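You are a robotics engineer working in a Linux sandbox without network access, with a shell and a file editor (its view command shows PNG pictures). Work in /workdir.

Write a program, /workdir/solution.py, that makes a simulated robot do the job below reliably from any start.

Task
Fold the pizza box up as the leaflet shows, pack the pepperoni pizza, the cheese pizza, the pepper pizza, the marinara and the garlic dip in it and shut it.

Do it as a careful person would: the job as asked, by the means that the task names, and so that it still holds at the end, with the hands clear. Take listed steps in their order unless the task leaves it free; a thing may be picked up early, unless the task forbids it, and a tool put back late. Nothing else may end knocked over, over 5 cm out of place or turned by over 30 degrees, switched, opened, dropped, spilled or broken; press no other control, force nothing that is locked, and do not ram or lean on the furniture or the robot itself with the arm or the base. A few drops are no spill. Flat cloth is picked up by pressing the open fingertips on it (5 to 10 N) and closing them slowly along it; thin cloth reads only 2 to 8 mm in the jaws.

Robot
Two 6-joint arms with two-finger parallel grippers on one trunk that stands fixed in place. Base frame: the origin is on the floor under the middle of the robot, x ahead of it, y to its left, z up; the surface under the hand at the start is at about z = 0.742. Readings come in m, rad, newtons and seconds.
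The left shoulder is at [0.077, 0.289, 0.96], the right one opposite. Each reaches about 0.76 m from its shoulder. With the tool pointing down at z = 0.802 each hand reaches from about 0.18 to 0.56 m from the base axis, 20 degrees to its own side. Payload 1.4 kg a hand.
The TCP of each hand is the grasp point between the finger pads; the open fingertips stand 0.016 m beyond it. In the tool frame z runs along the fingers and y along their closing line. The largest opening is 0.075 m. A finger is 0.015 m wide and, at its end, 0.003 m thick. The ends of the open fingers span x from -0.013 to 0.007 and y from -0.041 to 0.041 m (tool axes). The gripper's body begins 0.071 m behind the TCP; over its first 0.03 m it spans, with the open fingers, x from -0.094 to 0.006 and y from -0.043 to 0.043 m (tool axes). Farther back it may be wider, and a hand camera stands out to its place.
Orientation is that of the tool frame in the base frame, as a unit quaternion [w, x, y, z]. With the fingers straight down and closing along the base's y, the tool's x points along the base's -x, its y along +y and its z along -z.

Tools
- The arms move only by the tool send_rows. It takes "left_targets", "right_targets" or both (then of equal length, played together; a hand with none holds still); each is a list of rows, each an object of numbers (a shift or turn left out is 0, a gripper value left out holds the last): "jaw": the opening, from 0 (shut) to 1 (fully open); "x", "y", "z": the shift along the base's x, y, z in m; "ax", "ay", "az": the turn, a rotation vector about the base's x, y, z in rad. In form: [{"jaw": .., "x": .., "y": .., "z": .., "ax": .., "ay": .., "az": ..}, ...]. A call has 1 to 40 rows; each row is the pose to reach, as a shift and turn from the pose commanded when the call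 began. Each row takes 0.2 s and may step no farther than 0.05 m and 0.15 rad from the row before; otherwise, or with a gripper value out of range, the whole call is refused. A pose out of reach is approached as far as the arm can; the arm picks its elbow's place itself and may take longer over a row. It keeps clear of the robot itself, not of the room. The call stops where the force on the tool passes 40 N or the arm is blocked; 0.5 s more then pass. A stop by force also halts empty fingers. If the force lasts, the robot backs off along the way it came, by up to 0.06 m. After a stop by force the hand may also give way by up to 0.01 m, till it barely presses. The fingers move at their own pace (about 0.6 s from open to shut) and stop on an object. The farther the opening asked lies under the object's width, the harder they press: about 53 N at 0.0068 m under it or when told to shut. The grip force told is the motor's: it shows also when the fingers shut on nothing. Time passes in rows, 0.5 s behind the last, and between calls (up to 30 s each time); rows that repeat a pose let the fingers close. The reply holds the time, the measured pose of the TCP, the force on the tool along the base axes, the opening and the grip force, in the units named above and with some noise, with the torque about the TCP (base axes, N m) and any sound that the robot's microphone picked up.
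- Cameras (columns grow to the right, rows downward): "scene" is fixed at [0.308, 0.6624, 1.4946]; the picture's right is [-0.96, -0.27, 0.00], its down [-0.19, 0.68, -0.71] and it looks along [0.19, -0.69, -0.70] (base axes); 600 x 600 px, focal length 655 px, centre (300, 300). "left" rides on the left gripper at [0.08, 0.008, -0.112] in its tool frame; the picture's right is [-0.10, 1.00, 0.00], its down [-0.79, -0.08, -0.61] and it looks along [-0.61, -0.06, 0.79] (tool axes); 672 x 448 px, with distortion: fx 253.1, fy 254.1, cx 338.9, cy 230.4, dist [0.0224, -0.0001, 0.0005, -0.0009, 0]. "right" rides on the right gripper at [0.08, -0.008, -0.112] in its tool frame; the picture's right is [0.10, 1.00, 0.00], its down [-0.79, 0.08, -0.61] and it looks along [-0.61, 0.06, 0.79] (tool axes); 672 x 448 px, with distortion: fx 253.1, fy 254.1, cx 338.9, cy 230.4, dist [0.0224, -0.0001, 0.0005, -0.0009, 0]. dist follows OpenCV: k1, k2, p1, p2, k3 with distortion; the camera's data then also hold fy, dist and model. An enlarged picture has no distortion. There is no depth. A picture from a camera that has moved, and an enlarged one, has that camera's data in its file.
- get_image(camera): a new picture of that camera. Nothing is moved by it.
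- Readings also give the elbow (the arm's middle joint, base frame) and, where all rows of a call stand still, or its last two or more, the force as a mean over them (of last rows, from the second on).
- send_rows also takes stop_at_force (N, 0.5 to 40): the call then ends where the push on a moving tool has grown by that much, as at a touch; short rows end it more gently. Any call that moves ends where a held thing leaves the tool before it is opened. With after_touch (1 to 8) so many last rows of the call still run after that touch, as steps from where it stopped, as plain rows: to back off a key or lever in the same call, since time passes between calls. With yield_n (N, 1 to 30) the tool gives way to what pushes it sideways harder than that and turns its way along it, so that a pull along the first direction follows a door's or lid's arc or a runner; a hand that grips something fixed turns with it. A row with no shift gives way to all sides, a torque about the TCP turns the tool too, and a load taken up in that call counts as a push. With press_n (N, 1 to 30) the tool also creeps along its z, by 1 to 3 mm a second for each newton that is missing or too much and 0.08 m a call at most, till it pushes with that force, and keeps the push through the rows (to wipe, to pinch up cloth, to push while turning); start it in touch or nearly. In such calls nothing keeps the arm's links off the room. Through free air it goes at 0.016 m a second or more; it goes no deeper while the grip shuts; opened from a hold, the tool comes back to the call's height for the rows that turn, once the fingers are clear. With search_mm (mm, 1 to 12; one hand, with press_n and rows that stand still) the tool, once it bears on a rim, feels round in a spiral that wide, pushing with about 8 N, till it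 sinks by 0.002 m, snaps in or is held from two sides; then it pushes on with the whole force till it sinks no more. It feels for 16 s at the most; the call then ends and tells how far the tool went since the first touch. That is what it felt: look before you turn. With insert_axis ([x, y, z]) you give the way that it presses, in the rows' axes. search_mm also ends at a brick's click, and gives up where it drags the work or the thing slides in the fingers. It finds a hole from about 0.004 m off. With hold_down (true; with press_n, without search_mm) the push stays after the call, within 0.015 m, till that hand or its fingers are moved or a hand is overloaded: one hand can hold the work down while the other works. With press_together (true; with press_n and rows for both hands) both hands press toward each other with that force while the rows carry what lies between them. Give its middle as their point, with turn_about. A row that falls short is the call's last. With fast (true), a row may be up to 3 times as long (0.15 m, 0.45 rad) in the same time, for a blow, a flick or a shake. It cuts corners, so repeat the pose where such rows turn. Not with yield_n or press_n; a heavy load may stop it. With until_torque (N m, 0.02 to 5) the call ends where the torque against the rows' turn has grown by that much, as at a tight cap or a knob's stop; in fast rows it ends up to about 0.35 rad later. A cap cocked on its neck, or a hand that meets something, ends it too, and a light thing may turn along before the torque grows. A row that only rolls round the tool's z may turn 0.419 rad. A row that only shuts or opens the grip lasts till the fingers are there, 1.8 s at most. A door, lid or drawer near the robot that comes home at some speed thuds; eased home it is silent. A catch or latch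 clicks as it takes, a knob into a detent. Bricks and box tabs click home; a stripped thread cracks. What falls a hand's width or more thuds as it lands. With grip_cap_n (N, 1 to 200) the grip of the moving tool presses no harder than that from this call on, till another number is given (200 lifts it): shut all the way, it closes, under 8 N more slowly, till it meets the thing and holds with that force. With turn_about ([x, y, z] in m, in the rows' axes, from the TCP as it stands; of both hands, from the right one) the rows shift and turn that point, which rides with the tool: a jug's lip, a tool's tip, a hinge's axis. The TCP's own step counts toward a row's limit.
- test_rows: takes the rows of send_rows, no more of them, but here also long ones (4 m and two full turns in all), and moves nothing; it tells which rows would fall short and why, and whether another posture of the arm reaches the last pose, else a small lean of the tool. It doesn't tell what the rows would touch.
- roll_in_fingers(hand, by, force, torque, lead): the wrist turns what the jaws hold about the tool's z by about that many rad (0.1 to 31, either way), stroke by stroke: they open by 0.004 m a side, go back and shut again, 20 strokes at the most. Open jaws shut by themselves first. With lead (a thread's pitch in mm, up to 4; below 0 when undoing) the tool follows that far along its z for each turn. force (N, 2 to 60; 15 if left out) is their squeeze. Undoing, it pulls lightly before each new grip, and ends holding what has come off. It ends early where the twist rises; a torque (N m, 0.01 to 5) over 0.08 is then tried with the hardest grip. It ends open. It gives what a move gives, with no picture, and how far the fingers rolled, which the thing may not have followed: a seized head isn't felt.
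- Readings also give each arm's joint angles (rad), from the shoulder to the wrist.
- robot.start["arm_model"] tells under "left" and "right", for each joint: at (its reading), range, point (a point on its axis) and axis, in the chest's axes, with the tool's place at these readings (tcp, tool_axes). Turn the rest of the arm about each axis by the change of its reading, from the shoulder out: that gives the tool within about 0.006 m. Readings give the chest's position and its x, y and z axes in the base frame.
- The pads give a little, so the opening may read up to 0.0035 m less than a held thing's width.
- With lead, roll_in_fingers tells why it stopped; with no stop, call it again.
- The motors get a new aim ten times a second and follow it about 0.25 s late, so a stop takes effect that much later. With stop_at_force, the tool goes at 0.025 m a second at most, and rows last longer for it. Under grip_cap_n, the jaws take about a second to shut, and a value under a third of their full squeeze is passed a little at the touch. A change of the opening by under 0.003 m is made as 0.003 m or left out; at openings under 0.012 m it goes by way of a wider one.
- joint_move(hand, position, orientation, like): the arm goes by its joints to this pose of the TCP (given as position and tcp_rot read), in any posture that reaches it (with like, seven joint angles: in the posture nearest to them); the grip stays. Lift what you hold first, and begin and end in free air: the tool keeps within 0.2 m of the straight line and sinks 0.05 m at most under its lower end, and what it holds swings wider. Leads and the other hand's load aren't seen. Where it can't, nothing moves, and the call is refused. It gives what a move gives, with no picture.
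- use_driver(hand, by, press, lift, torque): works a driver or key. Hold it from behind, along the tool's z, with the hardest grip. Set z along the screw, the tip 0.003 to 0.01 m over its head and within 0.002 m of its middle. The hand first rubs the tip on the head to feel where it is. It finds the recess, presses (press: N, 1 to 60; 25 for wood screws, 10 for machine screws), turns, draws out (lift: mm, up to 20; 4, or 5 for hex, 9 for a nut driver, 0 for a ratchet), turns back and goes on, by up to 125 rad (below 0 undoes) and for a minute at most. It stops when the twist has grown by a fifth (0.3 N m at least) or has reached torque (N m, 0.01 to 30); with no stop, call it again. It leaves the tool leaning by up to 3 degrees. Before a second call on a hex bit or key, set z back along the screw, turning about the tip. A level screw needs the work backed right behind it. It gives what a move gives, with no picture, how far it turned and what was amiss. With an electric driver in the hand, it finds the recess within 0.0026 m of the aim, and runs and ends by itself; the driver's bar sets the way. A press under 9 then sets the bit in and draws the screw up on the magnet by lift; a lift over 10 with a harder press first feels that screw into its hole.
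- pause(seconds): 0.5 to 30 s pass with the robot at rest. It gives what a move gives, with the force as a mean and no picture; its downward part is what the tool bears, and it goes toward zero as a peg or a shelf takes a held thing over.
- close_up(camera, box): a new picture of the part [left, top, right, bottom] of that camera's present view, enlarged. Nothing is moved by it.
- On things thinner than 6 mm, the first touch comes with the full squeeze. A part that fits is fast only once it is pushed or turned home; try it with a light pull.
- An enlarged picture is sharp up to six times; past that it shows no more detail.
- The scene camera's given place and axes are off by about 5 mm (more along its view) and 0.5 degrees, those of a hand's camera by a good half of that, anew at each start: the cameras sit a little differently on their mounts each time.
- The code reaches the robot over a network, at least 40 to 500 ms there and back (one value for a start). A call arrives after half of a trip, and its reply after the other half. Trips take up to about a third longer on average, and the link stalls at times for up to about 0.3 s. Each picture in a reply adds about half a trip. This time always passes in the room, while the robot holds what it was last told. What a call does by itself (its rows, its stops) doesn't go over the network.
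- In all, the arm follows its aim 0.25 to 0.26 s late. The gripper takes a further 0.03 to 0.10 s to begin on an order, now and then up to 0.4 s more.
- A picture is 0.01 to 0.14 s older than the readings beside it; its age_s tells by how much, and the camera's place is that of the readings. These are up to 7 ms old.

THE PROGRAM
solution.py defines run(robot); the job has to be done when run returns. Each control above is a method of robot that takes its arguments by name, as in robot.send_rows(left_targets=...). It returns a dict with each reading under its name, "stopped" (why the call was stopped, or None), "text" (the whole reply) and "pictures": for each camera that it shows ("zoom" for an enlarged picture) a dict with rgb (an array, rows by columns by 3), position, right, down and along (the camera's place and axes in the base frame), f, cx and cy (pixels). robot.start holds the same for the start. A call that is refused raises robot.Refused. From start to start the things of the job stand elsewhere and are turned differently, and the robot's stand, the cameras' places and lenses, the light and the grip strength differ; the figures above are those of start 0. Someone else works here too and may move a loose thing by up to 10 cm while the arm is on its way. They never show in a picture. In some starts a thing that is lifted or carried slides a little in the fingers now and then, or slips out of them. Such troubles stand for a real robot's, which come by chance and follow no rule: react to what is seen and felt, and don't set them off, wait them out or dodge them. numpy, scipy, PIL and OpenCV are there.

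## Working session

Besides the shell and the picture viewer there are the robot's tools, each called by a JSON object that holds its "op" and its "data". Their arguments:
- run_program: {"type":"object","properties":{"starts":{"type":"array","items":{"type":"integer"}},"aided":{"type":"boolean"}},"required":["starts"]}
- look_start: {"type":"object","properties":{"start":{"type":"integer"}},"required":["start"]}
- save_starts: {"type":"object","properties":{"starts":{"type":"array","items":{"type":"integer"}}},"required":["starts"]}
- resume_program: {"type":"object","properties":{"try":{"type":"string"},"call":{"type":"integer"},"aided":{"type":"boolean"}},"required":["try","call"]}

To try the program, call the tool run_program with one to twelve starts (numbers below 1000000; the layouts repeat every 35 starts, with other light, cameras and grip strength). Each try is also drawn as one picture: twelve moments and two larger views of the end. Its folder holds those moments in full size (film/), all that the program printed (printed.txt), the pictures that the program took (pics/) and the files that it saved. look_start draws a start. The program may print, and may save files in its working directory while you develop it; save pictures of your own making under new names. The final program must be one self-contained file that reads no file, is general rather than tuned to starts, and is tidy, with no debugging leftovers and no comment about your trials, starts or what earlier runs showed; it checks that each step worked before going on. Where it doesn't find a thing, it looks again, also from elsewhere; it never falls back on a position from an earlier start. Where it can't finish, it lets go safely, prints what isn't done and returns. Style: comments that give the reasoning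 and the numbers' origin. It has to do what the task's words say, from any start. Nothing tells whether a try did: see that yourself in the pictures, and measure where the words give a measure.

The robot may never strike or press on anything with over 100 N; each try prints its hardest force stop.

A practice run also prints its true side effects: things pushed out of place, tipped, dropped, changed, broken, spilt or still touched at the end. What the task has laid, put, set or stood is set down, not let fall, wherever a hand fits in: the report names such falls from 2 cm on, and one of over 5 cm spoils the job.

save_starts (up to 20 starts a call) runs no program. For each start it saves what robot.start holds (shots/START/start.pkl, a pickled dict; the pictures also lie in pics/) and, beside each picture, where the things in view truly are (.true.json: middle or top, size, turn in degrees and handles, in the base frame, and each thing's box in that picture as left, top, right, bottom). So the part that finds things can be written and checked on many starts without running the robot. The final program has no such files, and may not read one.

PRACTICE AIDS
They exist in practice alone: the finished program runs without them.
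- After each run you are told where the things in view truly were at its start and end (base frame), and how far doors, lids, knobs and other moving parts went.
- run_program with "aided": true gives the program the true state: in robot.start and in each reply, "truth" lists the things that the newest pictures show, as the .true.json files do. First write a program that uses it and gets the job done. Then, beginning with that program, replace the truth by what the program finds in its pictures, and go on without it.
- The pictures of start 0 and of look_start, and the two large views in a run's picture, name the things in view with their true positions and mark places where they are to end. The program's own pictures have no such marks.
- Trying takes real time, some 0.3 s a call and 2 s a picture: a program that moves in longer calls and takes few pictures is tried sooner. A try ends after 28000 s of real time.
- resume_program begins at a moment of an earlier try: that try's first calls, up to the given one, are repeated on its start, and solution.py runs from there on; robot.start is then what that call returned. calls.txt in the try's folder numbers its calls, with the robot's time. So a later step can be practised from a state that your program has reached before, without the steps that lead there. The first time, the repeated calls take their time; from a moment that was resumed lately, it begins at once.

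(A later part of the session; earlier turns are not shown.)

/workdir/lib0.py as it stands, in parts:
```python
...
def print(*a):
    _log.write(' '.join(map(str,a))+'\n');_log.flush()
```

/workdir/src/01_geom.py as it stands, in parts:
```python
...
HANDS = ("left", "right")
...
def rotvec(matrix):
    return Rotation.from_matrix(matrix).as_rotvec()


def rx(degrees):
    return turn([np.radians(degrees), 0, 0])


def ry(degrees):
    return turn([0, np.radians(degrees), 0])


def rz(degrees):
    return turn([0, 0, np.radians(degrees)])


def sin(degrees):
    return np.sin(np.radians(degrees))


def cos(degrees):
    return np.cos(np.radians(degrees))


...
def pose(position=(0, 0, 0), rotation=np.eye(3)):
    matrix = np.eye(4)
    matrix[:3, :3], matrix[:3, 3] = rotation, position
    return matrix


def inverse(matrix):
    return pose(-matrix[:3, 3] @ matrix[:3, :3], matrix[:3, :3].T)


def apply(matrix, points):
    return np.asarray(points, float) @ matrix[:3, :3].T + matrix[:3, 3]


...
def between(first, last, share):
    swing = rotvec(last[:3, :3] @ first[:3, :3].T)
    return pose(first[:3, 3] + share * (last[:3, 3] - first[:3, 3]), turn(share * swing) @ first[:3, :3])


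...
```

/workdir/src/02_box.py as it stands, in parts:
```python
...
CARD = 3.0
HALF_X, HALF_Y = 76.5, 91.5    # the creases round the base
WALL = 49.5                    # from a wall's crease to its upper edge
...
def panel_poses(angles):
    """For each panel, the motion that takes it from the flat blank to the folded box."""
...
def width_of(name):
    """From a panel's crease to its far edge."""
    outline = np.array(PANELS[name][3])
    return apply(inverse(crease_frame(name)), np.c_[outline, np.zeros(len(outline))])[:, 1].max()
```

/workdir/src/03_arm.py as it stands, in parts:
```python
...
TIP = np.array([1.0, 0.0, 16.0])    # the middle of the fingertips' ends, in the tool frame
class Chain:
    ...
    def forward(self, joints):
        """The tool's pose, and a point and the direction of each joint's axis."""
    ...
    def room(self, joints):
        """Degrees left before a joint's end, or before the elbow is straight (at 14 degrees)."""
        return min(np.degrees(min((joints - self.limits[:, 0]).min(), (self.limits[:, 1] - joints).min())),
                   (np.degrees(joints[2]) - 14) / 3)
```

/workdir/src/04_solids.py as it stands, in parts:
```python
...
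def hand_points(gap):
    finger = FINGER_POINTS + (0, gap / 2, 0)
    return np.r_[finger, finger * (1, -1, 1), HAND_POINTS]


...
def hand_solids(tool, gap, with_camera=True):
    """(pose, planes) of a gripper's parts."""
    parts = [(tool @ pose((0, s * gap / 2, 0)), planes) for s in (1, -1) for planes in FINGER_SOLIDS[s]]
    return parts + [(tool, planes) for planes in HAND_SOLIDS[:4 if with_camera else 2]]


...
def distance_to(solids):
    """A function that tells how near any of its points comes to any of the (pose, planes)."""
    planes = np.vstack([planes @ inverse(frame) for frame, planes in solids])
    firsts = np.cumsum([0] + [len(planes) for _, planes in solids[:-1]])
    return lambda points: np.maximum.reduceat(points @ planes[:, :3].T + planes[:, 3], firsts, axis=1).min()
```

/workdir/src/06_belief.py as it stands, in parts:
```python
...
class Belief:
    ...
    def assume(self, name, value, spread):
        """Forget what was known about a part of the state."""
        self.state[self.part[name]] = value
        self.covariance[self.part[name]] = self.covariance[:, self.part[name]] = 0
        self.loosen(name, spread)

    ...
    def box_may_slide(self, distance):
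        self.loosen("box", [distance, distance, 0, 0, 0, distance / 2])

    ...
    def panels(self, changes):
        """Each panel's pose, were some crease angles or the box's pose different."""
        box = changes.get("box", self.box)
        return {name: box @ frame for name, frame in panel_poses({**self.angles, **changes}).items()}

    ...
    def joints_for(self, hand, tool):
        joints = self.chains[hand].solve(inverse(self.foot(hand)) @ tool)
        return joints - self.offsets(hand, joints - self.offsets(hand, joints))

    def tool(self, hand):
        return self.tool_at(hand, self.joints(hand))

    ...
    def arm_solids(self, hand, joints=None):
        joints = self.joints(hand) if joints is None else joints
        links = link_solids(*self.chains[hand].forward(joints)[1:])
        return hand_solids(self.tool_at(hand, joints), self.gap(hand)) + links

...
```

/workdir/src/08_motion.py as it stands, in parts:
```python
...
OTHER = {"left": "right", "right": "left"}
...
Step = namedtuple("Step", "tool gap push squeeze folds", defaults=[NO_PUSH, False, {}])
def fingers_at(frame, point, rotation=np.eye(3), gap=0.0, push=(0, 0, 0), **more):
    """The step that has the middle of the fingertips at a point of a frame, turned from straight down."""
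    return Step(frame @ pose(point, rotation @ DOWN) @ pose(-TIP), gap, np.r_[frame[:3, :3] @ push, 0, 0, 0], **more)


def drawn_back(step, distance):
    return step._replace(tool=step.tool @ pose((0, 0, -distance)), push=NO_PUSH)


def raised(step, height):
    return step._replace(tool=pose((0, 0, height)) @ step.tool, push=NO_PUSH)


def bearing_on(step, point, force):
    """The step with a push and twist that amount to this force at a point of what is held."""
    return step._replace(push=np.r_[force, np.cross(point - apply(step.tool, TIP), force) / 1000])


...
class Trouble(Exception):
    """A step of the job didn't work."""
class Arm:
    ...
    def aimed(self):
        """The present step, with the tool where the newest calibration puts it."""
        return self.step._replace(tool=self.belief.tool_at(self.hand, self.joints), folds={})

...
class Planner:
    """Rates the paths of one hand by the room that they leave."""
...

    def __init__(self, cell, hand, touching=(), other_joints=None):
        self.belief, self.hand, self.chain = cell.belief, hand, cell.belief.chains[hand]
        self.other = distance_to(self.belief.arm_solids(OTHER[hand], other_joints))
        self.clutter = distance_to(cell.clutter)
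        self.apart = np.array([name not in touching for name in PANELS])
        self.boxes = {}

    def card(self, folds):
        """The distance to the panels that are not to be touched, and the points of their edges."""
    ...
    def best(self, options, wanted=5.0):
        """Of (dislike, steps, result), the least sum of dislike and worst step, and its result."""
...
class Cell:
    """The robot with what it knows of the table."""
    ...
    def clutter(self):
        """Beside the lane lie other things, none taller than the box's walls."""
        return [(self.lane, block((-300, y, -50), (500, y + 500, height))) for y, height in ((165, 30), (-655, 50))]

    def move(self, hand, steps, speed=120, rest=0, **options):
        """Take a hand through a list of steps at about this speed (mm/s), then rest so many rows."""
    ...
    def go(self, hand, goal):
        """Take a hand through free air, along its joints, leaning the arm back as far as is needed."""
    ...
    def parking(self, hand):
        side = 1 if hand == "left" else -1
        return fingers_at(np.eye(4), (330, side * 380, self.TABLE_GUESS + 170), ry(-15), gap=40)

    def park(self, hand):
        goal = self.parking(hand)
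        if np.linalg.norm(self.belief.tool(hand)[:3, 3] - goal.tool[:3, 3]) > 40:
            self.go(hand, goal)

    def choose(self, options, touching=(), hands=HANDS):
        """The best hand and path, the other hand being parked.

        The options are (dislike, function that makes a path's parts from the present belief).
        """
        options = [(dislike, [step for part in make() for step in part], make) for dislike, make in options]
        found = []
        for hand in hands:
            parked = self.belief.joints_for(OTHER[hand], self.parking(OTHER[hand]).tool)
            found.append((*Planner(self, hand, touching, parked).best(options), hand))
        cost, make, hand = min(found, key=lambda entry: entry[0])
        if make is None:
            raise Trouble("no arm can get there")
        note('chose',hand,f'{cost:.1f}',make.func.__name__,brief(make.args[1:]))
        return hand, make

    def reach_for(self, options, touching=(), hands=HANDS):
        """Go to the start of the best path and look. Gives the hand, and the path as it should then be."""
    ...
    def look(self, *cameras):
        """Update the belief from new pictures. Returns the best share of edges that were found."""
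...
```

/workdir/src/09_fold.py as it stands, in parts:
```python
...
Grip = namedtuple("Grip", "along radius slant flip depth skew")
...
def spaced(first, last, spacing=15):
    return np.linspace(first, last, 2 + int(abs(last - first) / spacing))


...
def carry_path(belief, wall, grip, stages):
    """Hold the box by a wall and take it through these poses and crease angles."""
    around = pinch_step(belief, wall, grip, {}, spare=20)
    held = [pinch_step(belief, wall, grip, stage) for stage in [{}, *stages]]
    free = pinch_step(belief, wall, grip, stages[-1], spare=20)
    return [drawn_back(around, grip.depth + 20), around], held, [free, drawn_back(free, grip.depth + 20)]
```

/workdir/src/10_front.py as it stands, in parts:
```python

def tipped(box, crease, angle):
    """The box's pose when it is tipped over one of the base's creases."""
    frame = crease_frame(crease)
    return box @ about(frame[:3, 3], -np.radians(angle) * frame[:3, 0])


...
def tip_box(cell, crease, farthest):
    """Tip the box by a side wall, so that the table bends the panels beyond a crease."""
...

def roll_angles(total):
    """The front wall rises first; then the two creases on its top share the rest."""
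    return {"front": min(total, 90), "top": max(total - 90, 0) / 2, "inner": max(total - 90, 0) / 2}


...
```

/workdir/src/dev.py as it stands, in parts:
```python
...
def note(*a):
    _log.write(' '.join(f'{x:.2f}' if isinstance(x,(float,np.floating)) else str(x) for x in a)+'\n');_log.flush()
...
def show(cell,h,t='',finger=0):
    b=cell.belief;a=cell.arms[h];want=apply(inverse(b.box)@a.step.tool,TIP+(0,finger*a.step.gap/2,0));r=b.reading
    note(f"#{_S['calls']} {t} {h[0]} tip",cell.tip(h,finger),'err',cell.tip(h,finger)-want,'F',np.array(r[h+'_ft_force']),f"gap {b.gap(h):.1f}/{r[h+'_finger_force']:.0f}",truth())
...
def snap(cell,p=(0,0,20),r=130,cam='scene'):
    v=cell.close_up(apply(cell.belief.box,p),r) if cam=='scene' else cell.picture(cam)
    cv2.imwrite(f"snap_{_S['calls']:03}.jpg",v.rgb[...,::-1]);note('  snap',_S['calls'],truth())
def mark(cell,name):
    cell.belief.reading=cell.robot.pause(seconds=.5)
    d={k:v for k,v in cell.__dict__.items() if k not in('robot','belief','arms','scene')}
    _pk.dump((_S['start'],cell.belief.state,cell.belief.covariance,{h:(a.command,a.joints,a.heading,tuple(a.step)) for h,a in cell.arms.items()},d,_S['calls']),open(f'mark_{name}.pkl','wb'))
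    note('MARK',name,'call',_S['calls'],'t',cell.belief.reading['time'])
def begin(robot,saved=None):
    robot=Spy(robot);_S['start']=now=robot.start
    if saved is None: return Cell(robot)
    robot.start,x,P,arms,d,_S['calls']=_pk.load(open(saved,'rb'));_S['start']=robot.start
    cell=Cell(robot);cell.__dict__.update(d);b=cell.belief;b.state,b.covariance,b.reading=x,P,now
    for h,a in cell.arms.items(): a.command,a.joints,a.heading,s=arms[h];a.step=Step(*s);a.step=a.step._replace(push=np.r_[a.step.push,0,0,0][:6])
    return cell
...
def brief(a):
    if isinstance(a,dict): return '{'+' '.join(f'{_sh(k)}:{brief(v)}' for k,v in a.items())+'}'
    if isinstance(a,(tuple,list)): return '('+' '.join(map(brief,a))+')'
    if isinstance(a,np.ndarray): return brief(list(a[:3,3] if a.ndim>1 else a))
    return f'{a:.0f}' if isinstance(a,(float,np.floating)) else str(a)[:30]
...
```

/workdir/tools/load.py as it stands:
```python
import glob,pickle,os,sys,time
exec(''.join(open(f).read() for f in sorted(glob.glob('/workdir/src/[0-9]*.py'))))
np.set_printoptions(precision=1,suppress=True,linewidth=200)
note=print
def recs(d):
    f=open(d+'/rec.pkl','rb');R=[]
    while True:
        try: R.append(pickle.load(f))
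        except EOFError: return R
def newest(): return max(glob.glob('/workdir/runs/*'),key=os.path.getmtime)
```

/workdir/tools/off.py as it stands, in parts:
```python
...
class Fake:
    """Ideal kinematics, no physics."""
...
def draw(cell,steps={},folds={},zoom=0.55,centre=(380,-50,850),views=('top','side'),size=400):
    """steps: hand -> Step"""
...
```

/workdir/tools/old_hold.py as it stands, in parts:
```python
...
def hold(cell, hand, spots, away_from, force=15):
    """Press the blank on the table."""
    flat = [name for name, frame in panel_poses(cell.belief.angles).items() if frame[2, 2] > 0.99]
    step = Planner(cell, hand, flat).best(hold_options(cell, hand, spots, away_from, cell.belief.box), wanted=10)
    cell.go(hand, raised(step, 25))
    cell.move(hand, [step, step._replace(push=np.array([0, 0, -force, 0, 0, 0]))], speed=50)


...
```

{"op": "resume_program", "data": {"try": "020_start10", "call": 79, "aided": true}}

```text
start 10: the program ran to its end; ended at 500 s after 75 calls; force stops 0; side effects: none; picture: runs/021_start10/film.png
truly, at the start (base frame, m): pizza box middle [0.381, -0.158, 0.737], turned -94.0 degrees; pepperoni pizza middle [0.582, 0.08, 0.753], turned -96.0 degrees; pizza box inside top [0.383, -0.158, 0.738], turned -94.0 degrees; cheese pizza middle [0.509, 0.088, 0.753], turned -94.0 degrees; pepper pizza middle [0.435, 0.096, 0.753], turned -97.0 degrees; marinara middle [0.368, 0.144, 0.754], turned -96.0 degrees; garlic dip middle [0.359, 0.065, 0.754], turned -96.0 degrees; orange t-shirt middle [0.399, 0.347, 0.762], its own corners (two of the hem, then the upper outer ends) [[0.416, 0.289, 0.741], [0.373, 0.32, 0.737], [0.434, 0.352, 0.736], [0.254, 0.362, 0.742]], the middle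 of its top edge [0.366, 0.391, 0.737], 20% lying open; pizza box left front ear middle [0.286, -0.036, 0.737], turned to -0.0 degrees (shut 90.0, open 0.0); pizza box wall top middle [0.252, -0.15, 0.737], turned to -0.0 degrees (shut 90.0, open 0.0); pizza box front wall middle [0.28, -0.152, 0.737], turned to -0.0 degrees (shut 90.0, open 0.0); pizza box inner wall middle [0.225, -0.148, 0.737], turned to 0.0 degrees (shut 90.0, open 0.0); wooden serving board middle [0.468, 0.093, 0.739], turned -96.0 degrees; pizza box left side middle [0.388, -0.042, 0.737], turned to 0.0 degrees (shut 90.0, open 0.0); pizza box right front ear middle [0.271, -0.268, 0.737], turned to -0.0 degrees (shut 90.0, open 0.0); yo-yo middle [0.592, 0.209, 0.751], turned -96.0 degrees
truly, at the end (base frame, m): pizza box middle [0.475, -0.165, 0.737], turned -98.0 degrees; pepperoni pizza middle [0.582, 0.08, 0.753], turned -96.0 degrees; pizza box inside top [0.477, -0.165, 0.738], turned -98.0 degrees; cheese pizza middle [0.509, 0.088, 0.753], turned -94.0 degrees; pepper pizza middle [0.435, 0.096, 0.753], turned -97.0 degrees; marinara middle [0.368, 0.144, 0.754], turned -96.0 degrees; garlic dip middle [0.359, 0.065, 0.754], turned -96.0 degrees; pizza box inner wall middle [0.325, -0.144, 0.76], turned to 27.7 degrees (shut 90.0, open 0.0); pizza box wall top middle [0.348, -0.147, 0.745], turned to -1.6 degrees (shut 90.0, open 0.0); pizza box front wall middle [0.375, -0.151, 0.741], turned to 9.6 degrees (shut 90.0, open 0.0); pizza box left front ear middle [0.405, -0.086, 0.766], turned to 75.2 degrees (shut 90.0, open 0.0); pizza box right front ear middle [0.389, -0.221, 0.766], turned to 80.7 degrees (shut 90.0, open 0.0); orange t-shirt middle [0.399, 0.347, 0.762],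 its own corners (two of the hem, then the upper outer ends) [[0.416, 0.289, 0.741], [0.373, 0.32, 0.737], [0.434, 0.352, 0.736], [0.254, 0.362, 0.742]], the middle of its top edge [0.366, 0.391, 0.737], 20% lying open; pizza box right side middle [0.462, -0.26, 0.761], turned to 80.1 degrees (shut 90.0, open 0.0); pizza box left side middle [0.489, -0.069, 0.761], turned to 78.5 degrees (shut 90.0, open 0.0); pizza box left back ear middle [0.562, -0.107, 0.766], turned to 80.4 degrees (shut 90.0, open 0.0)
truly, parts that move: pizza box left front ear turns from 90 (shut) to 0 (open) degrees: -0 at the start, -1.1 to 128.4 on the way, 75.2 at the end; pizza box wall top turns from 90 (shut) to 0 (open) degrees: -0 at the start, -3.7 to 10.1 on the way, -1.6 at the end; pizza box front wall turns from 90 (shut) to 0 (open) degrees: -0 at the start, -0 to 55.9 on the way, 9.6 at the end; pizza box inner wall turns from 90 (shut) to 0 (open) degrees: 0 at the start, 0 to 73.9 on the way, 27.7 at the end; pizza box left side turns from 90 (shut) to 0 (open) degrees: 0 at the start, 0 to 81.9 on the way, 78.5 at the end; pizza box right front ear turns from 90 (shut) to 0 (open) degrees: -0 at the start, -1.3 to 137.4 on the way, 80.7 at the end; pizza box right side turns from 90 (shut) to 0 (open) degrees: 80.6 at the start, 79.7 to 81 on the way, 80.1 at the end; pizza box right back ear turns from 90 (shut) to 0 (open) degrees: -1.3 at the start, -1.3 to 127.5 on the way, 74.9 at the end
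```

```bash
cd /workdir && ./last 5 0.5 'snap*'
```

```text
runs/021_start10
chose right 0.0 fold_path (right front ear (-22 40 -90 0 23 0) 138 {R:79} (0 -92 0))
  look 081_right q=0.91 E [ 385.  -149.5  737.2   -5.3] L=80 lfe=74 R=79 rfe=62 T L=81 lfe=73 R=80 rfe=61 box=(385 -155 737 y-6 t0)
#85 over r tip [-46.  -71.4  27.8] err [-2.2 -1.6 -1.5] F [-0.6 -0.8  5.1] gap 2.2/52 T L=80 R=81 rfe=137 box=(384 -156 737 y-6 t0)
  look 088_right q=0.92 E [ 384.7 -153.   737.2   -5.7] L=80 lfe=74 R=80 rfe=85? T L=80 lfe=73 R=80 rfe=82 box=(384 -156 737 y-6 t0)
chose right 3.3 fold_path (right back ear (22 40 90 180 23 0) 128 {R:80} (0 -92 0))
  look 090_right q=0.90 E [ 384.2 -152.8  736.8   -5.7] L=80 lfe=74 R=80 rfe=85? T R=80 rfe=82 box=(384 -156 737 y-6 t0)
#94 over r tip [ 50.9 -66.5  28.4] err [ 2.  -1.7 -1.4] F [2.  1.  5.4] gap 2.1/50 T R=81 rbe=128 box=(383 -157 737 y-5 t0)
  look 097_right q=0.93 E [ 384.1 -154.   736.8   -4.9] L=80 lfe=74 R=80 rbe=75 rfe=85? T L=80 R=80 rbe=76 rfe=82 box=(383 -157 737 y-5 t0)
chose right 25.9 fold_path (left back ear (-22 40 -105 0 23 0) 78 {L:80} (0 92 0))
  look 099_right q=0.84 E [ 383.6 -152.1  736.4   -4.6] L=80 lfe=74 R=80 rbe=75 rfe=85? T L=80 R=80 rbe=76 box=(383 -157 737 y-5 t0)
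#103 over r tip [85.4 52.7 30.7] err [ 2.3  1.2 -2.1] F [1.8 1.3 7.7] gap 2.2/44 T L=81 lbe=77 box=(382 -156 737 y-6 t0)
  look 105_right q=0.90 E [ 383.7 -151.9  736.3   -5.5] L=80 lbe=47? lfe=74 R=80 rbe=76 rfe=85? T L=80 lbe=37 R=80 rbe=76 box=(383 -156 737 y-6 t0)
chose right 2.7 fold_path (left back ear (-22 40 -75 180 23 0) 138 {L:80} (0 92 0))
  look 107_right q=0.94 E [ 383.5 -153.2  736.4   -5.5] L=80 lbe=36 lfe=74 R=80 rbe=75 rfe=81 T L=80 lbe=37 lfe=73 rbe=76 box=(383 -156 737 y-6 t0)
#111 over r tip [47.9 72.  25. ] err [-0.3 -1.4 -4. ] F [0.5 1.7 7.6] gap 2.1/50 T lbe=136 box=(381 -155 737 y-7 t0)
  look 114_right q=0.87 E [ 382.5 -149.5  736.4   -7.2] L=79 lbe=81 lfe=74 R=80 rbe=75 rfe=81 T L=79 lbe=81 lfe=73 R=80 rbe=76 box=(381 -152 737 y-7 t0)
MARK ears call 115 t 426.30
chose left 5.5 tip_path (left (35 50 -15 0 28 0) front 60)
  look 118_left q=0.71 E [ 377.7 -148.3  736.5   -6.9] L=79 lbe=81 lfe=74 R=80 rbe=75 rfe=81 T L=79 lbe=81 lfe=73 rbe=76 box=(381 -152 737 y-7 t0)
#121 tipped l tip [-35.8  94.5 115.8] err [ 0.4 -1.3  2. ] F [0.  0.1 2.3] gap 2.1/53 T front=56 L=77 lfe=79 top=3 box=(342 -152 807 y-8 t60)
  snap 122 T box=(342 -152 807 y-7 t60)
  look 124_left q=0.69 E [ 376.3 -148.7  736.6   -6.7] front=25? L=79 lbe=81 lfe=74 R=80 rbe=75 rfe=81 T front=25 L=78 lbe=81 lfe=76 rbe=76 box=(378 -155 737 y-7 t0)
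MARK tip call 125 t 452.60
chose right 16.0 roll_path ((15 47 -15 0 17 65) 130)
  look 128_right q=0.64 E [ 377.  -149.9  736.5   -6.8] front=26 L=79 lbe=81 lfe=74 R=80 rbe=75 rfe=82 T front=25 L=78 lbe=81 lfe=76 R=80 rbe=76 rfe=81 top=0 box=(378 -155 737 y-7 t0)
#129 near r tip [-149.6   18.1   26.5] err [-0.2 -1.1 -0.9] F [ 0.4 -0.7  0.7] gap 59.2/0 
#131 risen r tip [-76.3  18.2  85.2] err [-0.1 -1.  -1.6] F [-0.4 -0.7  0. ] gap 2.4/28 T front=26 inner=52 lfe=75 top=6 box=(422 -158 751 y-6 t7)
  snap 132 
#133 over r tip [-46.1  19.1  67.9] err [  8.3  -0.2 -11.3] F [-1.7  0.3  1.2] gap 2.4/27 T front=41 inner=74 top=10 box=(429 -158 739 y-6 t2)
  snap 134 
#135 step 0 r tip [-32.2  21.1  64.2] err [ 19.5   1.8 -12.8] F [-2.2 -0.2  0.3] gap 10.5/3 T front=32 inner=61 lbe=80 rbe=75 top=5 box=(464 -163 737 y-8 t0)
#136 step 1 r tip [-17.3  19.5  49.8] err [ 19.4   0.2 -16.4] F [1.8 0.5 0. ] gap 34.9/0 T front=18 inner=37 top=0 box=(483 -166 737 y-8 t0)
#137 step 2 r tip [-33.   11.1  53.8] err [-8.7 -8.2 -8.3] F [ 2.7  1.3 -0.1] gap 34.9/0 T front=14 inner=34
  snap 138 
#139 step 3 r tip [-51.4  10.6  48. ] err [-11.2  -8.7  -8.9] F [ 0.3 -0.2  0.5] gap 14.9/0 T front=12 inner=33
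#140 step 4 r tip [-46.1  15.4  49.9] err [-4.1 -3.9 -5.8] F [-2.  -0.6 -0.1] gap 3.3/0 T box=(485 -166 737 y-8 t0)
#141 step 5 r tip [-69.1  14.6  51.5] err [-3.8 -4.7 -7.5] F [ 0.7  0.8 -0.9] gap 48.8/0 
  snap 142 
#143 step 6 r tip [-78.5  11.9  39.8] err [-13.   -7.4  -7.1] F [ 1.2 -0.6 -1.1] gap 48.8/0 T front=9 inner=31 box=(484 -166 737 y-8 t0)
#144 step 7 r tip [-74.   12.4  35.7] err [-13.2  -6.9  -8.3] F [-1.1 -1.2  0.7] gap 38.1/0 T front=8 inner=30 box=(482 -166 737 y-8 t0)
  snap 145 
#146 step 8 r tip [-82.6   8.5  27.4] err [-20.4 -10.7  -8.6] F [0.5 0.4 0.5] gap 35.2/0 T front=4 inner=28 box=(478 -164 737 y-6 t0)
#147 step 9 r tip [-88.5   7.   22. ] err [-23.8 -12.3  -7. ] F [-1.3 -1.   2.1] gap 31.2/0 T front=0 inner=26 box=(472 -162 737 y-5 t0)
#148 step 10 r tip [-93.5   6.5  17. ] err [-25.7 -12.8  -6.5] F [0.2 0.  1.7] gap 24.9/0 T inner=22 box=(466 -161 737 y-5 t0)
  snap 149 
#150 shut r tip [-77.6  15.8  16.7] err [-4.4 -3.5 -1.8] F [ 0.8 -0.2  0. ] gap 0.0/41 T inner=20 top=-4 box=(476 -165 737 y-8 t0)
  snap 151 
  snap 153 T front=10 inner=28 top=0 box=(475 -165 737 y-8 t0)
MARK roll call 154 t 500.40
0
```

View /workdir/v/m.png

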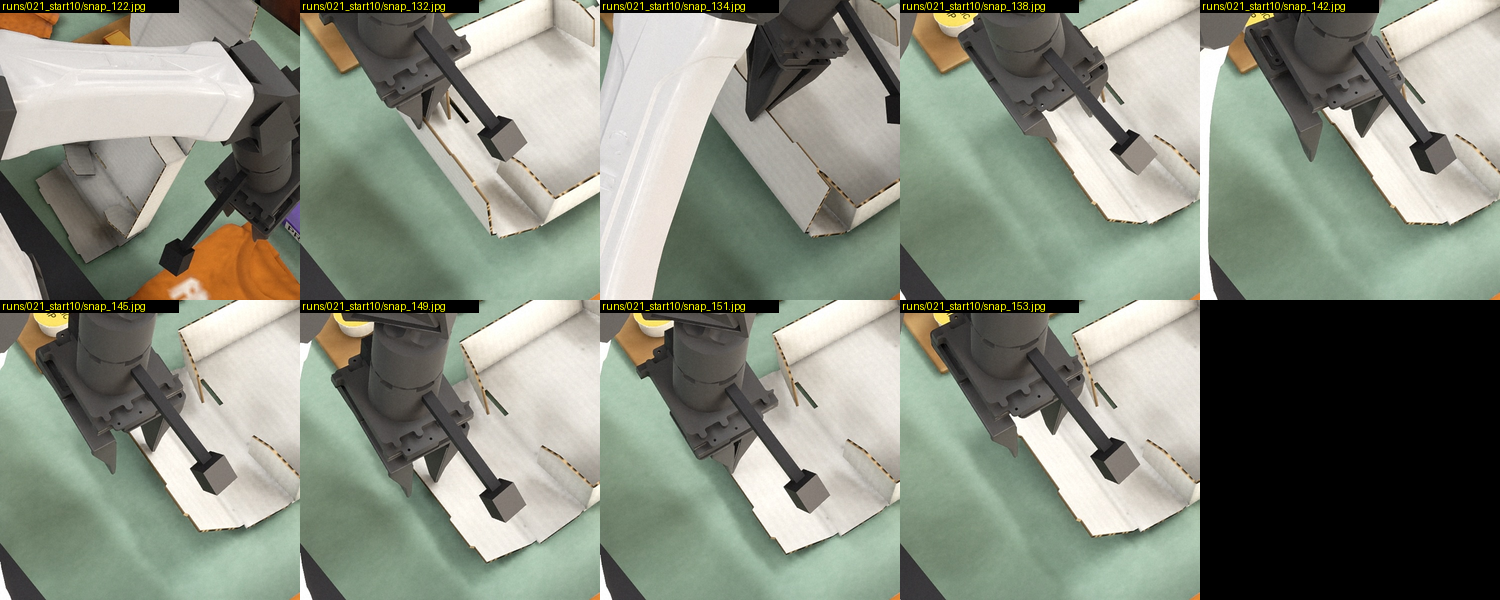

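```bash
cd /workdir
python3 - <<'EOF'
p='/workdir/src/08_motion.py';s=open(p).read()
s=s.replace("other_joints=None):","other_joints=(None,)):")
s=s.replace("distance_to(self.belief.arm_solids(OTHER[hand], other_joints))","distance_to([part for joints in other_joints for part in self.belief.arm_solids(OTHER[hand], joints)])")
s=s.replace("Planner(self, hand, touching, parked)","Planner(self, hand, touching, [parked])")
open(p,'w').write(s)
p='/workdir/src/10_front.py';s=open(p).read()
s=s[:s.index('def roll_angles')]+'''def hold(cell, hand, spots, work, force=15):
    """Press a flat panel on the table, as far as can be from the steps of the other hand's work."""
    belief, box = cell.belief, cell.belief.box
    flat = [name for name, frame in belief.panels({}).items() if frame[2, 2] > 0.99]
    planner = Planner(cell, hand, flat, [belief.joints_for(OTHER[hand], step.tool) for step in work[::3]])
    options = []
    for spot, bearing, lean, heading in itertools.product(spots, range(-180, 180, 30), (15, 30, 45, 58), (-90, 0, 90)):
        step = fingers_at(box, (*spot, CARD / 2), rz(bearing) @ ry(-lean) @ rz(heading))
        step = raised(step, box[2, 3] + CARD / 2 - apply(step.tool, hand_points(0))[:, 2].min())
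        options.append((lean / 20, [step, raised(step, 25)], step))
    cost, step = planner.best(options, wanted=10)
    if step is None:
        raise Trouble(f"the {hand} hand finds no place to hold the box")
    note('hold',hand,f'{cost:.1f}',apply(inverse(box)@step.tool,TIP),step.tool[:3,2])
    cell.park(OTHER[hand])
    cell.go(hand, raised(step, 25))
    cell.move(hand, [step, bearing_on(step, apply(step.tool, TIP), (0, 0, -force))], speed=50)


def let_go(cell, hand):
    step = raised(cell.arms[hand].aimed(), 0)
    cell.move(hand, [step, raised(step, 25)], speed=50)


def roll_angles(total):
    """The front wall rises first, then the softer of the two creases on its top bends, then the other."""
    top = np.interp(total, (90, 180, 240, 270), (0, 15, 40, 90))
    return {"front": min(total, 90), "top": top, "inner": max(total - 90, 0) - top}


def roll_path(belief, y, slant, flip):
    first, radius = belief["front"], 26

    def on_inner(total, radius):
        return apply(panel_poses({**belief.angles, **roll_angles(total)})["inner"], (-132.5 - radius, y, -CARD / 2))

    def step(total, point, gap, force, lean=0, **more):
        """The finger on the lid's side has its tip at the point, and pushes the inner wall on."""
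        rotation = ry(lean) @ rx(slant) @ rz(90 + flip)
        return fingers_at(belief.box, point - ry(lean) @ (gap / 2, 0, 0), rotation, gap,
                          force * np.array([sin(total), 0, cos(total)]), folds=roll_angles(total), **more)

    def backed(total, spare, force, lean=0, **more):
        point = on_inner(total, radius)
        return step(total, point, point[0] + HALF_X + CARD / 2 + spare, force, lean, **more)

    def behind(total, by):
        return on_inner(total, width_of("inner")) - (by, 0, width_of("inner") - radius)

    near = [raised(step(first, behind(first, 18), 0, 0), 45), step(first, behind(first, 18), 0, 0)]
    rise = [step(total, behind(total, 5), 0, 1.5) for total in spaced(first, 90)]
    over = [step(total, on_inner(total, radius), 0, 3.5) for total in (110, 130)]
    over += [backed(total, 20, 3.5, -8) for total in (150, 170, 185, 200)]
    down = [backed(210, 6, 4, -8), backed(225, 1, 4, -4), backed(240, 0, 4)]
    shut = [backed(270, 0, 0, squeeze=True)]
    free = shut[0]._replace(gap=35, squeeze=False)
    return near, rise, over, down, shut, [free, drawn_back(free, 55)]


def roll_front(cell):
    belief = cell.belief
    options = [(abs(y + 15) / 15 + abs(slant - 20) / 10, partial(roll_path, belief, y, slant, flip))
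               for y, slant, flip in itertools.product((0, -15), (0, 10, 20, 30), (0, 180))]
    hand, make = cell.choose(options, ("inner", "top", "front"), ["right"])
    hold(cell, OTHER[hand], [(110, 70), (160, 70), (220, 100)], [step for part in make() for step in part])
    cell.go(hand, make()[0][0])
    belief.box_may_slide(3)
    cell.look(hand)
    near, rise, over, down, shut, leave = make()
    cell.move(hand, near, speed=60);show(cell,hand,'near')
    cell.move(hand, rise, speed=60);show(cell,hand,'risen');snap(cell,(-60,0,50))
    for i,s in enumerate(over+down):
        cell.move(hand, [s], speed=60);show(cell,hand,'step %d'%i)
        if i in(2,5,8): snap(cell,cam=hand)
    cell.move(hand, shut, speed=30, rest=4, grip_cap_n=45);show(cell,hand,'shut');snap(cell,cam=hand);mark(cell,'shut')
    cell.move(hand, leave, speed=60);snap(cell,cam=hand)
'''
open(p,'w').write(s)
EOF
cp runs/021_start10/mark_tip.pkl m.pkl && cat > exp.py <<'EOF'
@guarded
def run(robot):
    cell=begin(robot,'/workdir/m.pkl');b=cell.belief
    b.assume('front',25,3)
    roll_front(cell);mark(cell,'roll')
EOF
./mk
```

```text
(no output)
```

{"op": "resume_program", "data": {"try": "021_start10", "call": 125, "aided": true}}

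```text
start 10: the program ran to its end; ended at 453 s after 0 calls; force stops 0; side effects: none; picture: runs/022_start10/film.png
truly, at the start (base frame, m): pizza box middle [0.381, -0.158, 0.737], turned -94.0 degrees; pepperoni pizza middle [0.582, 0.08, 0.753], turned -96.0 degrees; pizza box inside top [0.383, -0.158, 0.738], turned -94.0 degrees; cheese pizza middle [0.509, 0.088, 0.753], turned -94.0 degrees; pepper pizza middle [0.435, 0.096, 0.753], turned -97.0 degrees; marinara middle [0.368, 0.144, 0.754], turned -96.0 degrees; garlic dip middle [0.359, 0.065, 0.754], turned -96.0 degrees; orange t-shirt middle [0.399, 0.347, 0.762], its own corners (two of the hem, then the upper outer ends) [[0.416, 0.289, 0.741], [0.373, 0.32, 0.737], [0.434, 0.352, 0.736], [0.254, 0.362, 0.742]], the middle of its top edge [0.366, 0.391, 0.737], 20% lying open; pizza box left front ear middle [0.286, -0.036, 0.737], turned to -0.0 degrees (shut 90.0, open 0.0); pizza box wall top middle [0.252, -0.15, 0.737], turned to -0.0 degrees (shut 90.0, open 0.0); pizza box front wall middle [0.28, -0.152, 0.737], turned to -0.0 degrees (shut 90.0, open 0.0); pizza box inner wall middle [0.225, -0.148, 0.737], turned to 0.0 degrees (shut 90.0, open 0.0); wooden serving board middle [0.468, 0.093, 0.739], turned -96.0 degrees; pizza box left side middle [0.388, -0.042, 0.737], turned to 0.0 degrees (shut 90.0, open 0.0); pizza box right front ear middle [0.271, -0.268, 0.737], turned to -0.0 degrees (shut 90.0, open 0.0); yo-yo middle [0.592, 0.209, 0.751], turned -96.0 degrees
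truly, at the end (base frame, m): pizza box middle [0.378, -0.155, 0.737], turned -97.0 degrees; pepperoni pizza middle [0.582, 0.08, 0.753], turned -96.0 degrees; pizza box inside top [0.379, -0.155, 0.738], turned -97.0 degrees; cheese pizza middle [0.509, 0.088, 0.753], turned -94.0 degrees; pepper pizza middle [0.435, 0.096, 0.753], turned -97.0 degrees; marinara middle [0.368, 0.144, 0.754], turned -96.0 degrees; garlic dip middle [0.359, 0.065, 0.754], turned -96.0 degrees; pizza box left side middle [0.389, -0.059, 0.761], turned to 78.5 degrees (shut 90.0, open 0.0); pizza box left back ear middle [0.463, -0.095, 0.766], turned to 81.3 degrees (shut 90.0, open 0.0); pizza box left front ear middle [0.306, -0.077, 0.766], turned to 75.6 degrees (shut 90.0, open 0.0); pizza box back wall middle [0.478, -0.168, 0.737], turned to -0.3 degrees (shut 90.0, open 0.0); wooden serving board middle [0.468, 0.093, 0.739], turned -96.0 degrees; folded orange t-shirt middle [0.281, -0.415, 0.766], turned -99.0 degrees; pizza box front wall middle [0.279, -0.143, 0.747], turned to 24.9 degrees (shut 90.0, open 0.0); pizza box left lid wing middle [0.589, -0.075, 0.737], turned to 0.3 degrees (shut 90.0, open 0.0); pizza box right back ear middle [0.448, -0.234, 0.766], turned to 75.7 degrees (shut 90.0, open 0.0)
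truly, parts that move: pizza box left front ear turns from 90 (shut) to 0 (open) degrees: -0 at the start, -0 to 79.3 on the way, 75.6 at the end; pizza box wall top turns from 90 (shut) to 0 (open) degrees: -0 at the start, -0 to -0 on the way, -0 at the end; pizza box front wall turns from 90 (shut) to 0 (open) degrees: -0 at the start, -0 to 55.9 on the way, 24.9 at the end; pizza box inner wall turns from 90 (shut) to 0 (open) degrees: 0 at the start, 0 to 0 on the way, -0 at the end; pizza box left side turns from 90 (shut) to 0 (open) degrees: 0 at the start, 0 to 80.8 on the way, 78.5 at the end; pizza box right front ear turns from 90 (shut) to 0 (open) degrees: -0 at the start, -0 to 137.4 on the way, 81.8 at the end; pizza box right side turns from 90 (shut) to 0 (open) degrees: 80 at the start, 79.7 to 81 on the way, 80.3 at the end; pizza box right back ear turns from 90 (shut) to 0 (open) degrees: -1.3 at the start, -1.3 to 127.5 on the way, 75.7 at the end
```

```bash
cd /workdir && ./last 3 0.65 'snap*'
```

```text
runs/022_start10
Traceback (most recent call last):
  File "solution.py", line 1348, in run
    try: f(robot)
         ~^^^^^^^
  File "solution.py", line 1356, in run
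    roll_front(cell);mark(cell,'roll')
    ~~~~~~~~~~^^^^^^
  File "solution.py", line 1272, in roll_front
    hand, make = cell.choose(options, ("inner", "top", "front"), ["right"])
                 ~~~~~~~~~~~^^^^^^^^^^^^^^^^^^^^^^^^^^^^^^^^^^^^^^^^^^^^^^^
  File "solution.py", line 965, in choose
    raise Trouble("no arm can get there")
<run_path>.Trouble: no arm can get there

0ls: cannot access 'runs/022_start10/snap*': No such file or directory
Traceback (most recent call last):
  File "/workdir/tools/mont.py", line 8, in <module>
    w=max(i.width for i in ims);h=max(i.height for i in ims)
ValueError: max() iterable argument is empty
```

View /workdir/v/m.png

```text
The path /workdir/v/m.png does not exist. Please provide a valid path.
```

```bash
cd /workdir && cat >> tools/off.py <<'EOF'
def mark(*a): pass
def resumed(f='/workdir/m.pkl'):
    start,x,P,arms,d,_=pickle.load(open(f,'rb'))
    r=Fake(0);r.start=start;r.r={k:v for k,v in start.items() if k!='pictures'};r.r['stopped']=None
    cell=Cell(r);cell.__dict__.update(d);b=cell.belief;b.state,b.covariance=x,P
    for h,a in cell.arms.items():
        a.command,a.joints,a.heading,s=arms[h];a.step=Step(*s)
        r.r[h+'_position']=list(a.command[:3,3]/1000);x_,y,z,q=Rotation.from_matrix(a.command[:3,:3]).as_quat();r.r[h+'_tcp_rot']=[q,x_,y,z]
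    b.reading=r.r;cell.look=lambda *a:1.0
    return cell
def why(P,steps):
    out=[]
    for s in steps:
        j=P.belief.joints_for(P.hand,s.tool);pts=apply(s.tool,hand_points(s.gap));_,_,e,w,m,_=P.chain.forward(j)[1];L=np.r_[np.linspace(e,w,6),[m]]
        tp,ed=P.card(s.folds);lim=np.degrees(np.minimum(j-P.chain.limits[:,0],P.chain.limits[:,1]-j));lim[2]=(np.degrees(j[2])-14)/3
        out.append((lim.min(),lim.argmin()+1,min(P.TRUNK(pts),P.TRUNK(L)-45),min(P.other(pts)-15,P.other(L)-60),min(tp(pts),distance_to(hand_solids(s.tool,s.gap))(ed)),P.clutter(pts)))
    o=np.array(out);k=o.argmin(0)
    return f'room {o[k[0],0]:.0f}(J{o[k[0],1]:.0f}@{k[0]}) '+' '.join(f'{n} {o[k[i],i]:.0f}@{k[i]}' for i,n in((2,'trunk'),(3,'other'),(4,'card'),(5,'clutter')))+f' /{len(steps)}'
_choose=Cell.choose
def _choose2(self,options,touching=(),hands=HANDS):
    options=list(options)
    try:
        h,m=_choose(self,options,touching,hands)
        if VERB: print('    ',why(Planner(self,h,touching,[self.belief.joints_for(OTHER[h],self.parking(OTHER[h]).tool)]),[s for p in m() for s in p]))
        self.chosen=h,m
        return h,m
    except Trouble:
        if VERB:
          for h in hands:
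            P=Planner(self,h,touching,[self.belief.joints_for(OTHER[h],self.parking(OTHER[h]).tool)])
            R=sorted(((-min(P.chain.room(self.belief.joints_for(h,s.tool)) for p in m() for s in p),i) for i,(d,m) in enumerate(options)))
            for _,i in R[:3]: m=options[i][1];print('  no:',h,brief(m.args[1:]),why(P,[s for p in m() for s in p]))
        raise
Cell.choose=_choose2;VERB=True
def film(cell,hand,steps,k=5,**kw):
    cv2.imwrite('/workdir/v/m.png',np.hstack([draw(cell,{hand:steps[i]},**kw) for i in np.linspace(0,len(steps)-1,k).round().astype(int)]))
EOF
cat > dry <<'EOF'
#!/bin/bash
# dry : runs exp.py offline from m.pkl
cd /workdir; python3 -c "
exec(open('tools/off.py').read())
guarded=lambda f:f
begin=lambda r,f=None:resumed(f)
exec(open('exp.py').read());run(None)" 2>&1 | grep -v '^    [a-z~^]\|^  File\|^      '
EOF
chmod +x dry; sed -i "s/print('    ',why/print('  >',why/" tools/off.py; ./dry
```

```text
Traceback (most recent call last):
Trouble: no arm can get there
  no: right (0 0 0) room 34(J3@9) trunk -22@1 other 259@0 card 9@17 clutter 56@1 /20
  no: right (-15 0 0) room 35(J3@9) trunk -24@1 other 274@0 card 14@17 clutter 67@1 /20
  no: right (0 10 0) room 36(J3@9) trunk -24@1 other 286@0 card 14@17 clutter 71@1 /20
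```

```bash
cd /workdir && python3 - <<'EOF'
p='/workdir/src/10_front.py';s=open(p).read()
s=s.replace('''    options = [(abs(y + 15) / 15 + abs(slant - 20) / 10, partial(roll_path, belief, y, slant, flip))
               for y, slant, flip in itertools.product((0, -15), (0, 10, 20, 30), (0, 180))]
    hand, make = cell.choose(options, ("inner", "top", "front"), ["right"])
    hold(cell, OTHER[hand], [(110, 70), (160, 70), (220, 100)], [step for part in make() for step in part])''','''    options = [(abs(y) / 15 + abs(slant) / 10, partial(roll_path, belief, y, slant, flip))
               for y, slant, flip in itertools.product((0, 15), (0, -12, -24, -36, -45), (0, 180))]
    hand, make = cell.choose(options, ("inner", "top", "front"), ["left"])
    hold(cell, OTHER[hand], [(110, -70), (150, -70), (200, -105)], [step for part in make() for step in part])''')
s=s.replace('''def tipped(''','''def place_in_lane(cell, x):
    """The box's pose on its first line, with its middle this far ahead of the robot."""
    place = cell.lane @ pose(((x - cell.lane[0, 3]) / cell.lane[0, 0], 0, 0))
    place[2, 3] = cell.belief["box"][2]
    return place


def slide_path(belief, wall, grip, goal):
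    return carry_path(belief, wall, grip, [{"box": between(belief.box, goal, share)} for share in (0.5, 1)])


def slide_box(cell, x):
    belief, goal = cell.belief, place_in_lane(cell, x)
    options = [(abs(along - 40) / 30 + abs(slant) / 15, partial(slide_path, belief, wall, Grip(s * along, WALL, slant, flip, 25, 0), goal))
               for (wall, s), along, slant, flip in itertools.product(zip(HANDS, (1, -1)), (0, -35, 35), (0, -15, 15, -30, 30), (0, 180))]
    hand, (near, held, leave) = cell.reach_for(options, touching=HANDS)
    cell.move(hand, near, speed=60)
    cell.move(hand, held[:1], rest=2, grip_cap_n=50)
    cell.move(hand, held[1:] + leave, speed=80)
    belief.state[belief.part["box"][[0, 1, 5]]] = *goal[:2, 3], np.degrees(rotvec(goal[:3, :3])[2])
    belief.box_may_slide(6)
    cell.look(hand)


def tipped(''')
open(p,'w').write(s)
EOF
sed -i "s/    roll_front(cell);/    slide_box(cell,420);mark(cell,'slid');roll_front(cell);/" exp.py; ./dry; ./mk
```

```text
chose right 0.2 slide_path (right (-35 50 0 180 25 0) (420 -157 737))
  > room 24(J3@6) trunk 79@4 other 413@0 card 5@3 clutter 22@1 /7
chose left 2.4 roll_path (0 -24 180)
  > room 13(J3@9) trunk 18@1 other 78@0 card 19@17 clutter 62@1 /20
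hold right 4.4 [110.  -70.    2.6] [ 0.   0.5 -0.9]
```

{"op": "resume_program", "data": {"try": "021_start10", "call": 125, "aided": true}}

```text
start 10: the program ran to its end; ended at 504 s after 33 calls; force stops 0; side effects: pz box inner is still touched; pz box right dust is still touched; picture: runs/023_start10/film.png
truly, at the start (base frame, m): pizza box middle [0.381, -0.158, 0.737], turned -94.0 degrees; pepperoni pizza middle [0.582, 0.08, 0.753], turned -96.0 degrees; pizza box inside top [0.383, -0.158, 0.738], turned -94.0 degrees; cheese pizza middle [0.509, 0.088, 0.753], turned -94.0 degrees; pepper pizza middle [0.435, 0.096, 0.753], turned -97.0 degrees; marinara middle [0.368, 0.144, 0.754], turned -96.0 degrees; garlic dip middle [0.359, 0.065, 0.754], turned -96.0 degrees; orange t-shirt middle [0.399, 0.347, 0.762], its own corners (two of the hem, then the upper outer ends) [[0.416, 0.289, 0.741], [0.373, 0.32, 0.737], [0.434, 0.352, 0.736], [0.254, 0.362, 0.742]], the middle of its top edge [0.366, 0.391, 0.737], 20% lying open; pizza box left front ear middle [0.286, -0.036, 0.737], turned to -0.0 degrees (shut 90.0, open 0.0); pizza box wall top middle [0.252, -0.15, 0.737], turned to -0.0 degrees (shut 90.0, open 0.0); pizza box front wall middle [0.28, -0.152, 0.737], turned to -0.0 degrees (shut 90.0, open 0.0); pizza box inner wall middle [0.225, -0.148, 0.737], turned to 0.0 degrees (shut 90.0, open 0.0); wooden serving board middle [0.468, 0.093, 0.739], turned -96.0 degrees; pizza box left side middle [0.388, -0.042, 0.737], turned to 0.0 degrees (shut 90.0, open 0.0); pizza box right front ear middle [0.271, -0.268, 0.737], turned to -0.0 degrees (shut 90.0, open 0.0); yo-yo middle [0.592, 0.209, 0.751],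 turned -96.0 degrees
truly, at the end (base frame, m): pizza box middle [0.413, -0.153, 0.737], turned -95.0 degrees; pepperoni pizza middle [0.582, 0.08, 0.753], turned -96.0 degrees; cheese pizza middle [0.509, 0.088, 0.753], turned -94.0 degrees; marinara middle [0.368, 0.144, 0.754], turned -96.0 degrees; garlic dip middle [0.359, 0.065, 0.754], turned -96.0 degrees; pizza box right lid wing middle [0.603, -0.275, 0.737], turned to -0.0 degrees (shut 90.0, open 0.0); pizza box inner wall middle [0.352, -0.147, 0.812], turned to 2.4 degrees (shut 90.0, open 0.0); pizza box wall top middle [0.337, -0.146, 0.789], turned to 32.9 degrees (shut 90.0, open 0.0); pizza box front wall middle [0.336, -0.146, 0.761], turned to 88.1 degrees (shut 90.0, open 0.0); pizza box left front ear middle [0.347, -0.077, 0.768], turned to 93.1 degrees (shut 90.0, open 0.0); pizza box right front ear middle [0.335, -0.215, 0.768], turned to 93.0 degrees (shut 90.0, open 0.0); pizza box lid middle [0.609, -0.17, 0.737], turned to 0.0 degrees (shut 90.0, open 0.0); pizza box right back ear middle [0.486, -0.231, 0.767], turned to 75.7 degrees (shut 90.0, open 0.0); pizza box left side middle [0.421, -0.055, 0.761], turned to 75.8 degrees (shut 90.0, open 0.0); pizza box back wall middle [0.514, -0.162, 0.737], turned to -0.0 degrees (shut 90.0, open 0.0); pizza box lid flap middle [0.7, -0.178, 0.737], turned to 0.0 degrees (shut 90.0, open 0.0)
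truly, parts that move: pizza box left front ear turns from 90 (shut) to 0 (open) degrees: -0 at the start, -0 to 116.9 on the way, 93.1 at the end; pizza box wall top turns from 90 (shut) to 0 (open) degrees: -0 at the start, -0 to 52.4 on the way, 32.9 at the end; pizza box front wall turns from 90 (shut) to 0 (open) degrees: -0 at the start, -0 to 96.4 on the way, 88.1 at the end; pizza box inner wall turns from 90 (shut) to 0 (open) degrees: 0 at the start, 0 to 11.5 on the way, 2.4 at the end; pizza box left side turns from 90 (shut) to 0 (open) degrees: 0 at the start, 0 to 78.5 on the way, 75.8 at the end; pizza box right front ear turns from 90 (shut) to 0 (open) degrees: -0 at the start, -0 to 126.7 on the way, 93 at the end; pizza box left back ear turns from 90 (shut) to 0 (open) degrees: 81.3 at the start, 81.2 to 81.3 on the way, 81.2 at the end; pizza box back wall turns from 90 (shut) to 0 (open) degrees: -0.3 at the start, -0.3 to -0 on the way, -0 at the end
```

```bash
cd /workdir && ./last 3 0.65 'snap*'
```

```text
runs/023_start10
chose right 0.2 slide_path (right (-35 50 0 180 25 0) (420 -157 737))
  look 128_right q=0.82 E [ 377.7 -150.   736.6   -6.9] front=25 L=79 lbe=81 lfe=74 R=80 rbe=75 rfe=81 T front=25 lbe=81 R=80 rbe=76 rfe=81 box=(378 -155 737 y-7 t0)
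  look 132_right q=0.80 E [ 410.9 -153.8  736.4   -3.8] front=25 L=79 lbe=81 lfe=74 R=80 rbe=75 rfe=81 T front=25 lbe=81 R=80 rbe=76 rfe=81 box=(410 -156 737 y-4 t0)
MARK slid call 133 t 468.80
chose left 4.1 roll_path (0 -24 180)
hold right 2.3 [ 200.  -105.     4.3] [ 0.3  0.4 -0.9]
  look 137_left q=0.73 E [ 410.3 -155.2  737.7   -3.8] front=25 L=79 lbe=81 lfe=74 R=80 rbe=75 rfe=82 T front=25 lfe=76 R=80 rbe=76 rfe=81 box=(410 -156 737 y-4 t0)
#138 near l tip [-190.4    0.3   22.6] err [-2.2  0.3  1. ] F [-1.4 -0.5  1.7] gap 0.0/40 
#139 risen l tip [-80.7  -0.4  86.1] err [ 2.3 -0.4  4.1] F [-2.   2.2  1. ] gap 0.0/40 T front=83 inner=6 L=76 lfe=88 R=78 rfe=88 top=7
  snap 140 
#141 step 0 l tip [-64.3   0.   84. ] err [4.4 0.  3.1] F [-6.3  4.7  1.2] gap 0.0/40 T front=92 inner=7 lfe=98 rfe=100 top=9
#142 step 1 l tip [-62.5  -0.7  79.1] err [-2.4 -0.7  2.3] F [-5.5  3.2  2.1] gap 0.0/40 T front=94 inner=8 lfe=104 rfe=108 top=10
#143 step 2 l tip [-76.9   1.1  71. ] err [-1.3  1.1  3.9] F [-2.  -0.2  5.5] gap 43.9/0 T front=96 inner=11 L=74 lfe=116 R=77 rfe=125 top=23 box=(411 -155 737 y-4 t0)
  snap 144 
#145 step 3 l tip [-77.1   1.   67.4] err [-3.5  1.   8.9] F [-1.2  0.6  6.8] gap 47.9/0 T inner=12 L=73 rfe=127 top=28
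#146 step 4 l tip [-73.9   0.6  60.7] err [-0.9  0.6  9.2] F [-2.3  3.9  7.8] gap 48.0/0 T lfe=115 R=76 rfe=125 top=44
#147 step 5 l tip [-74.6  -0.4  59.6] err [-1.4 -0.4 15.1] F [-1.1  1.5  8.9] gap 48.0/0 T lfe=116 top=46
  snap 148 T lfe=117
#149 step 6 l tip [-71.   -1.4  58.7] err [-4.1 -1.4 17.5] F [-1.7  3.6  9.3] gap 34.0/1 T inner=11 L=74 lfe=116 rfe=120 top=48
#150 step 7 l tip [-69.9  -3.4  59.2] err [-3.8 -3.4 22.5] F [-1.7  4.3  9. ] gap 26.0/0 T inner=10 L=75 lfe=117 rfe=118 top=51
#151 step 8 l tip [-68.9  -4.2  60. ] err [-1.  -4.2 27.3] F [-1.7  3.6 10.5] gap 20.6/0 T front=95 lfe=116 rfe=116 top=52
  snap 152 
#153 shut l tip [-62.9  -7.3  58.7] err [10.2 -7.3 35.4] F [-0.5  3.2 11.4] gap 0.0/6 T inner=6 L=76 lfe=113 rfe=112 top=51
  snap 154 
MARK shut call 155 t 500.20
  snap 157 T front=88 inner=0 lfe=93 rfe=93 top=33 box=(413 -153 737 y-5 t0)
MARK roll call 158 t 503.60
0
```

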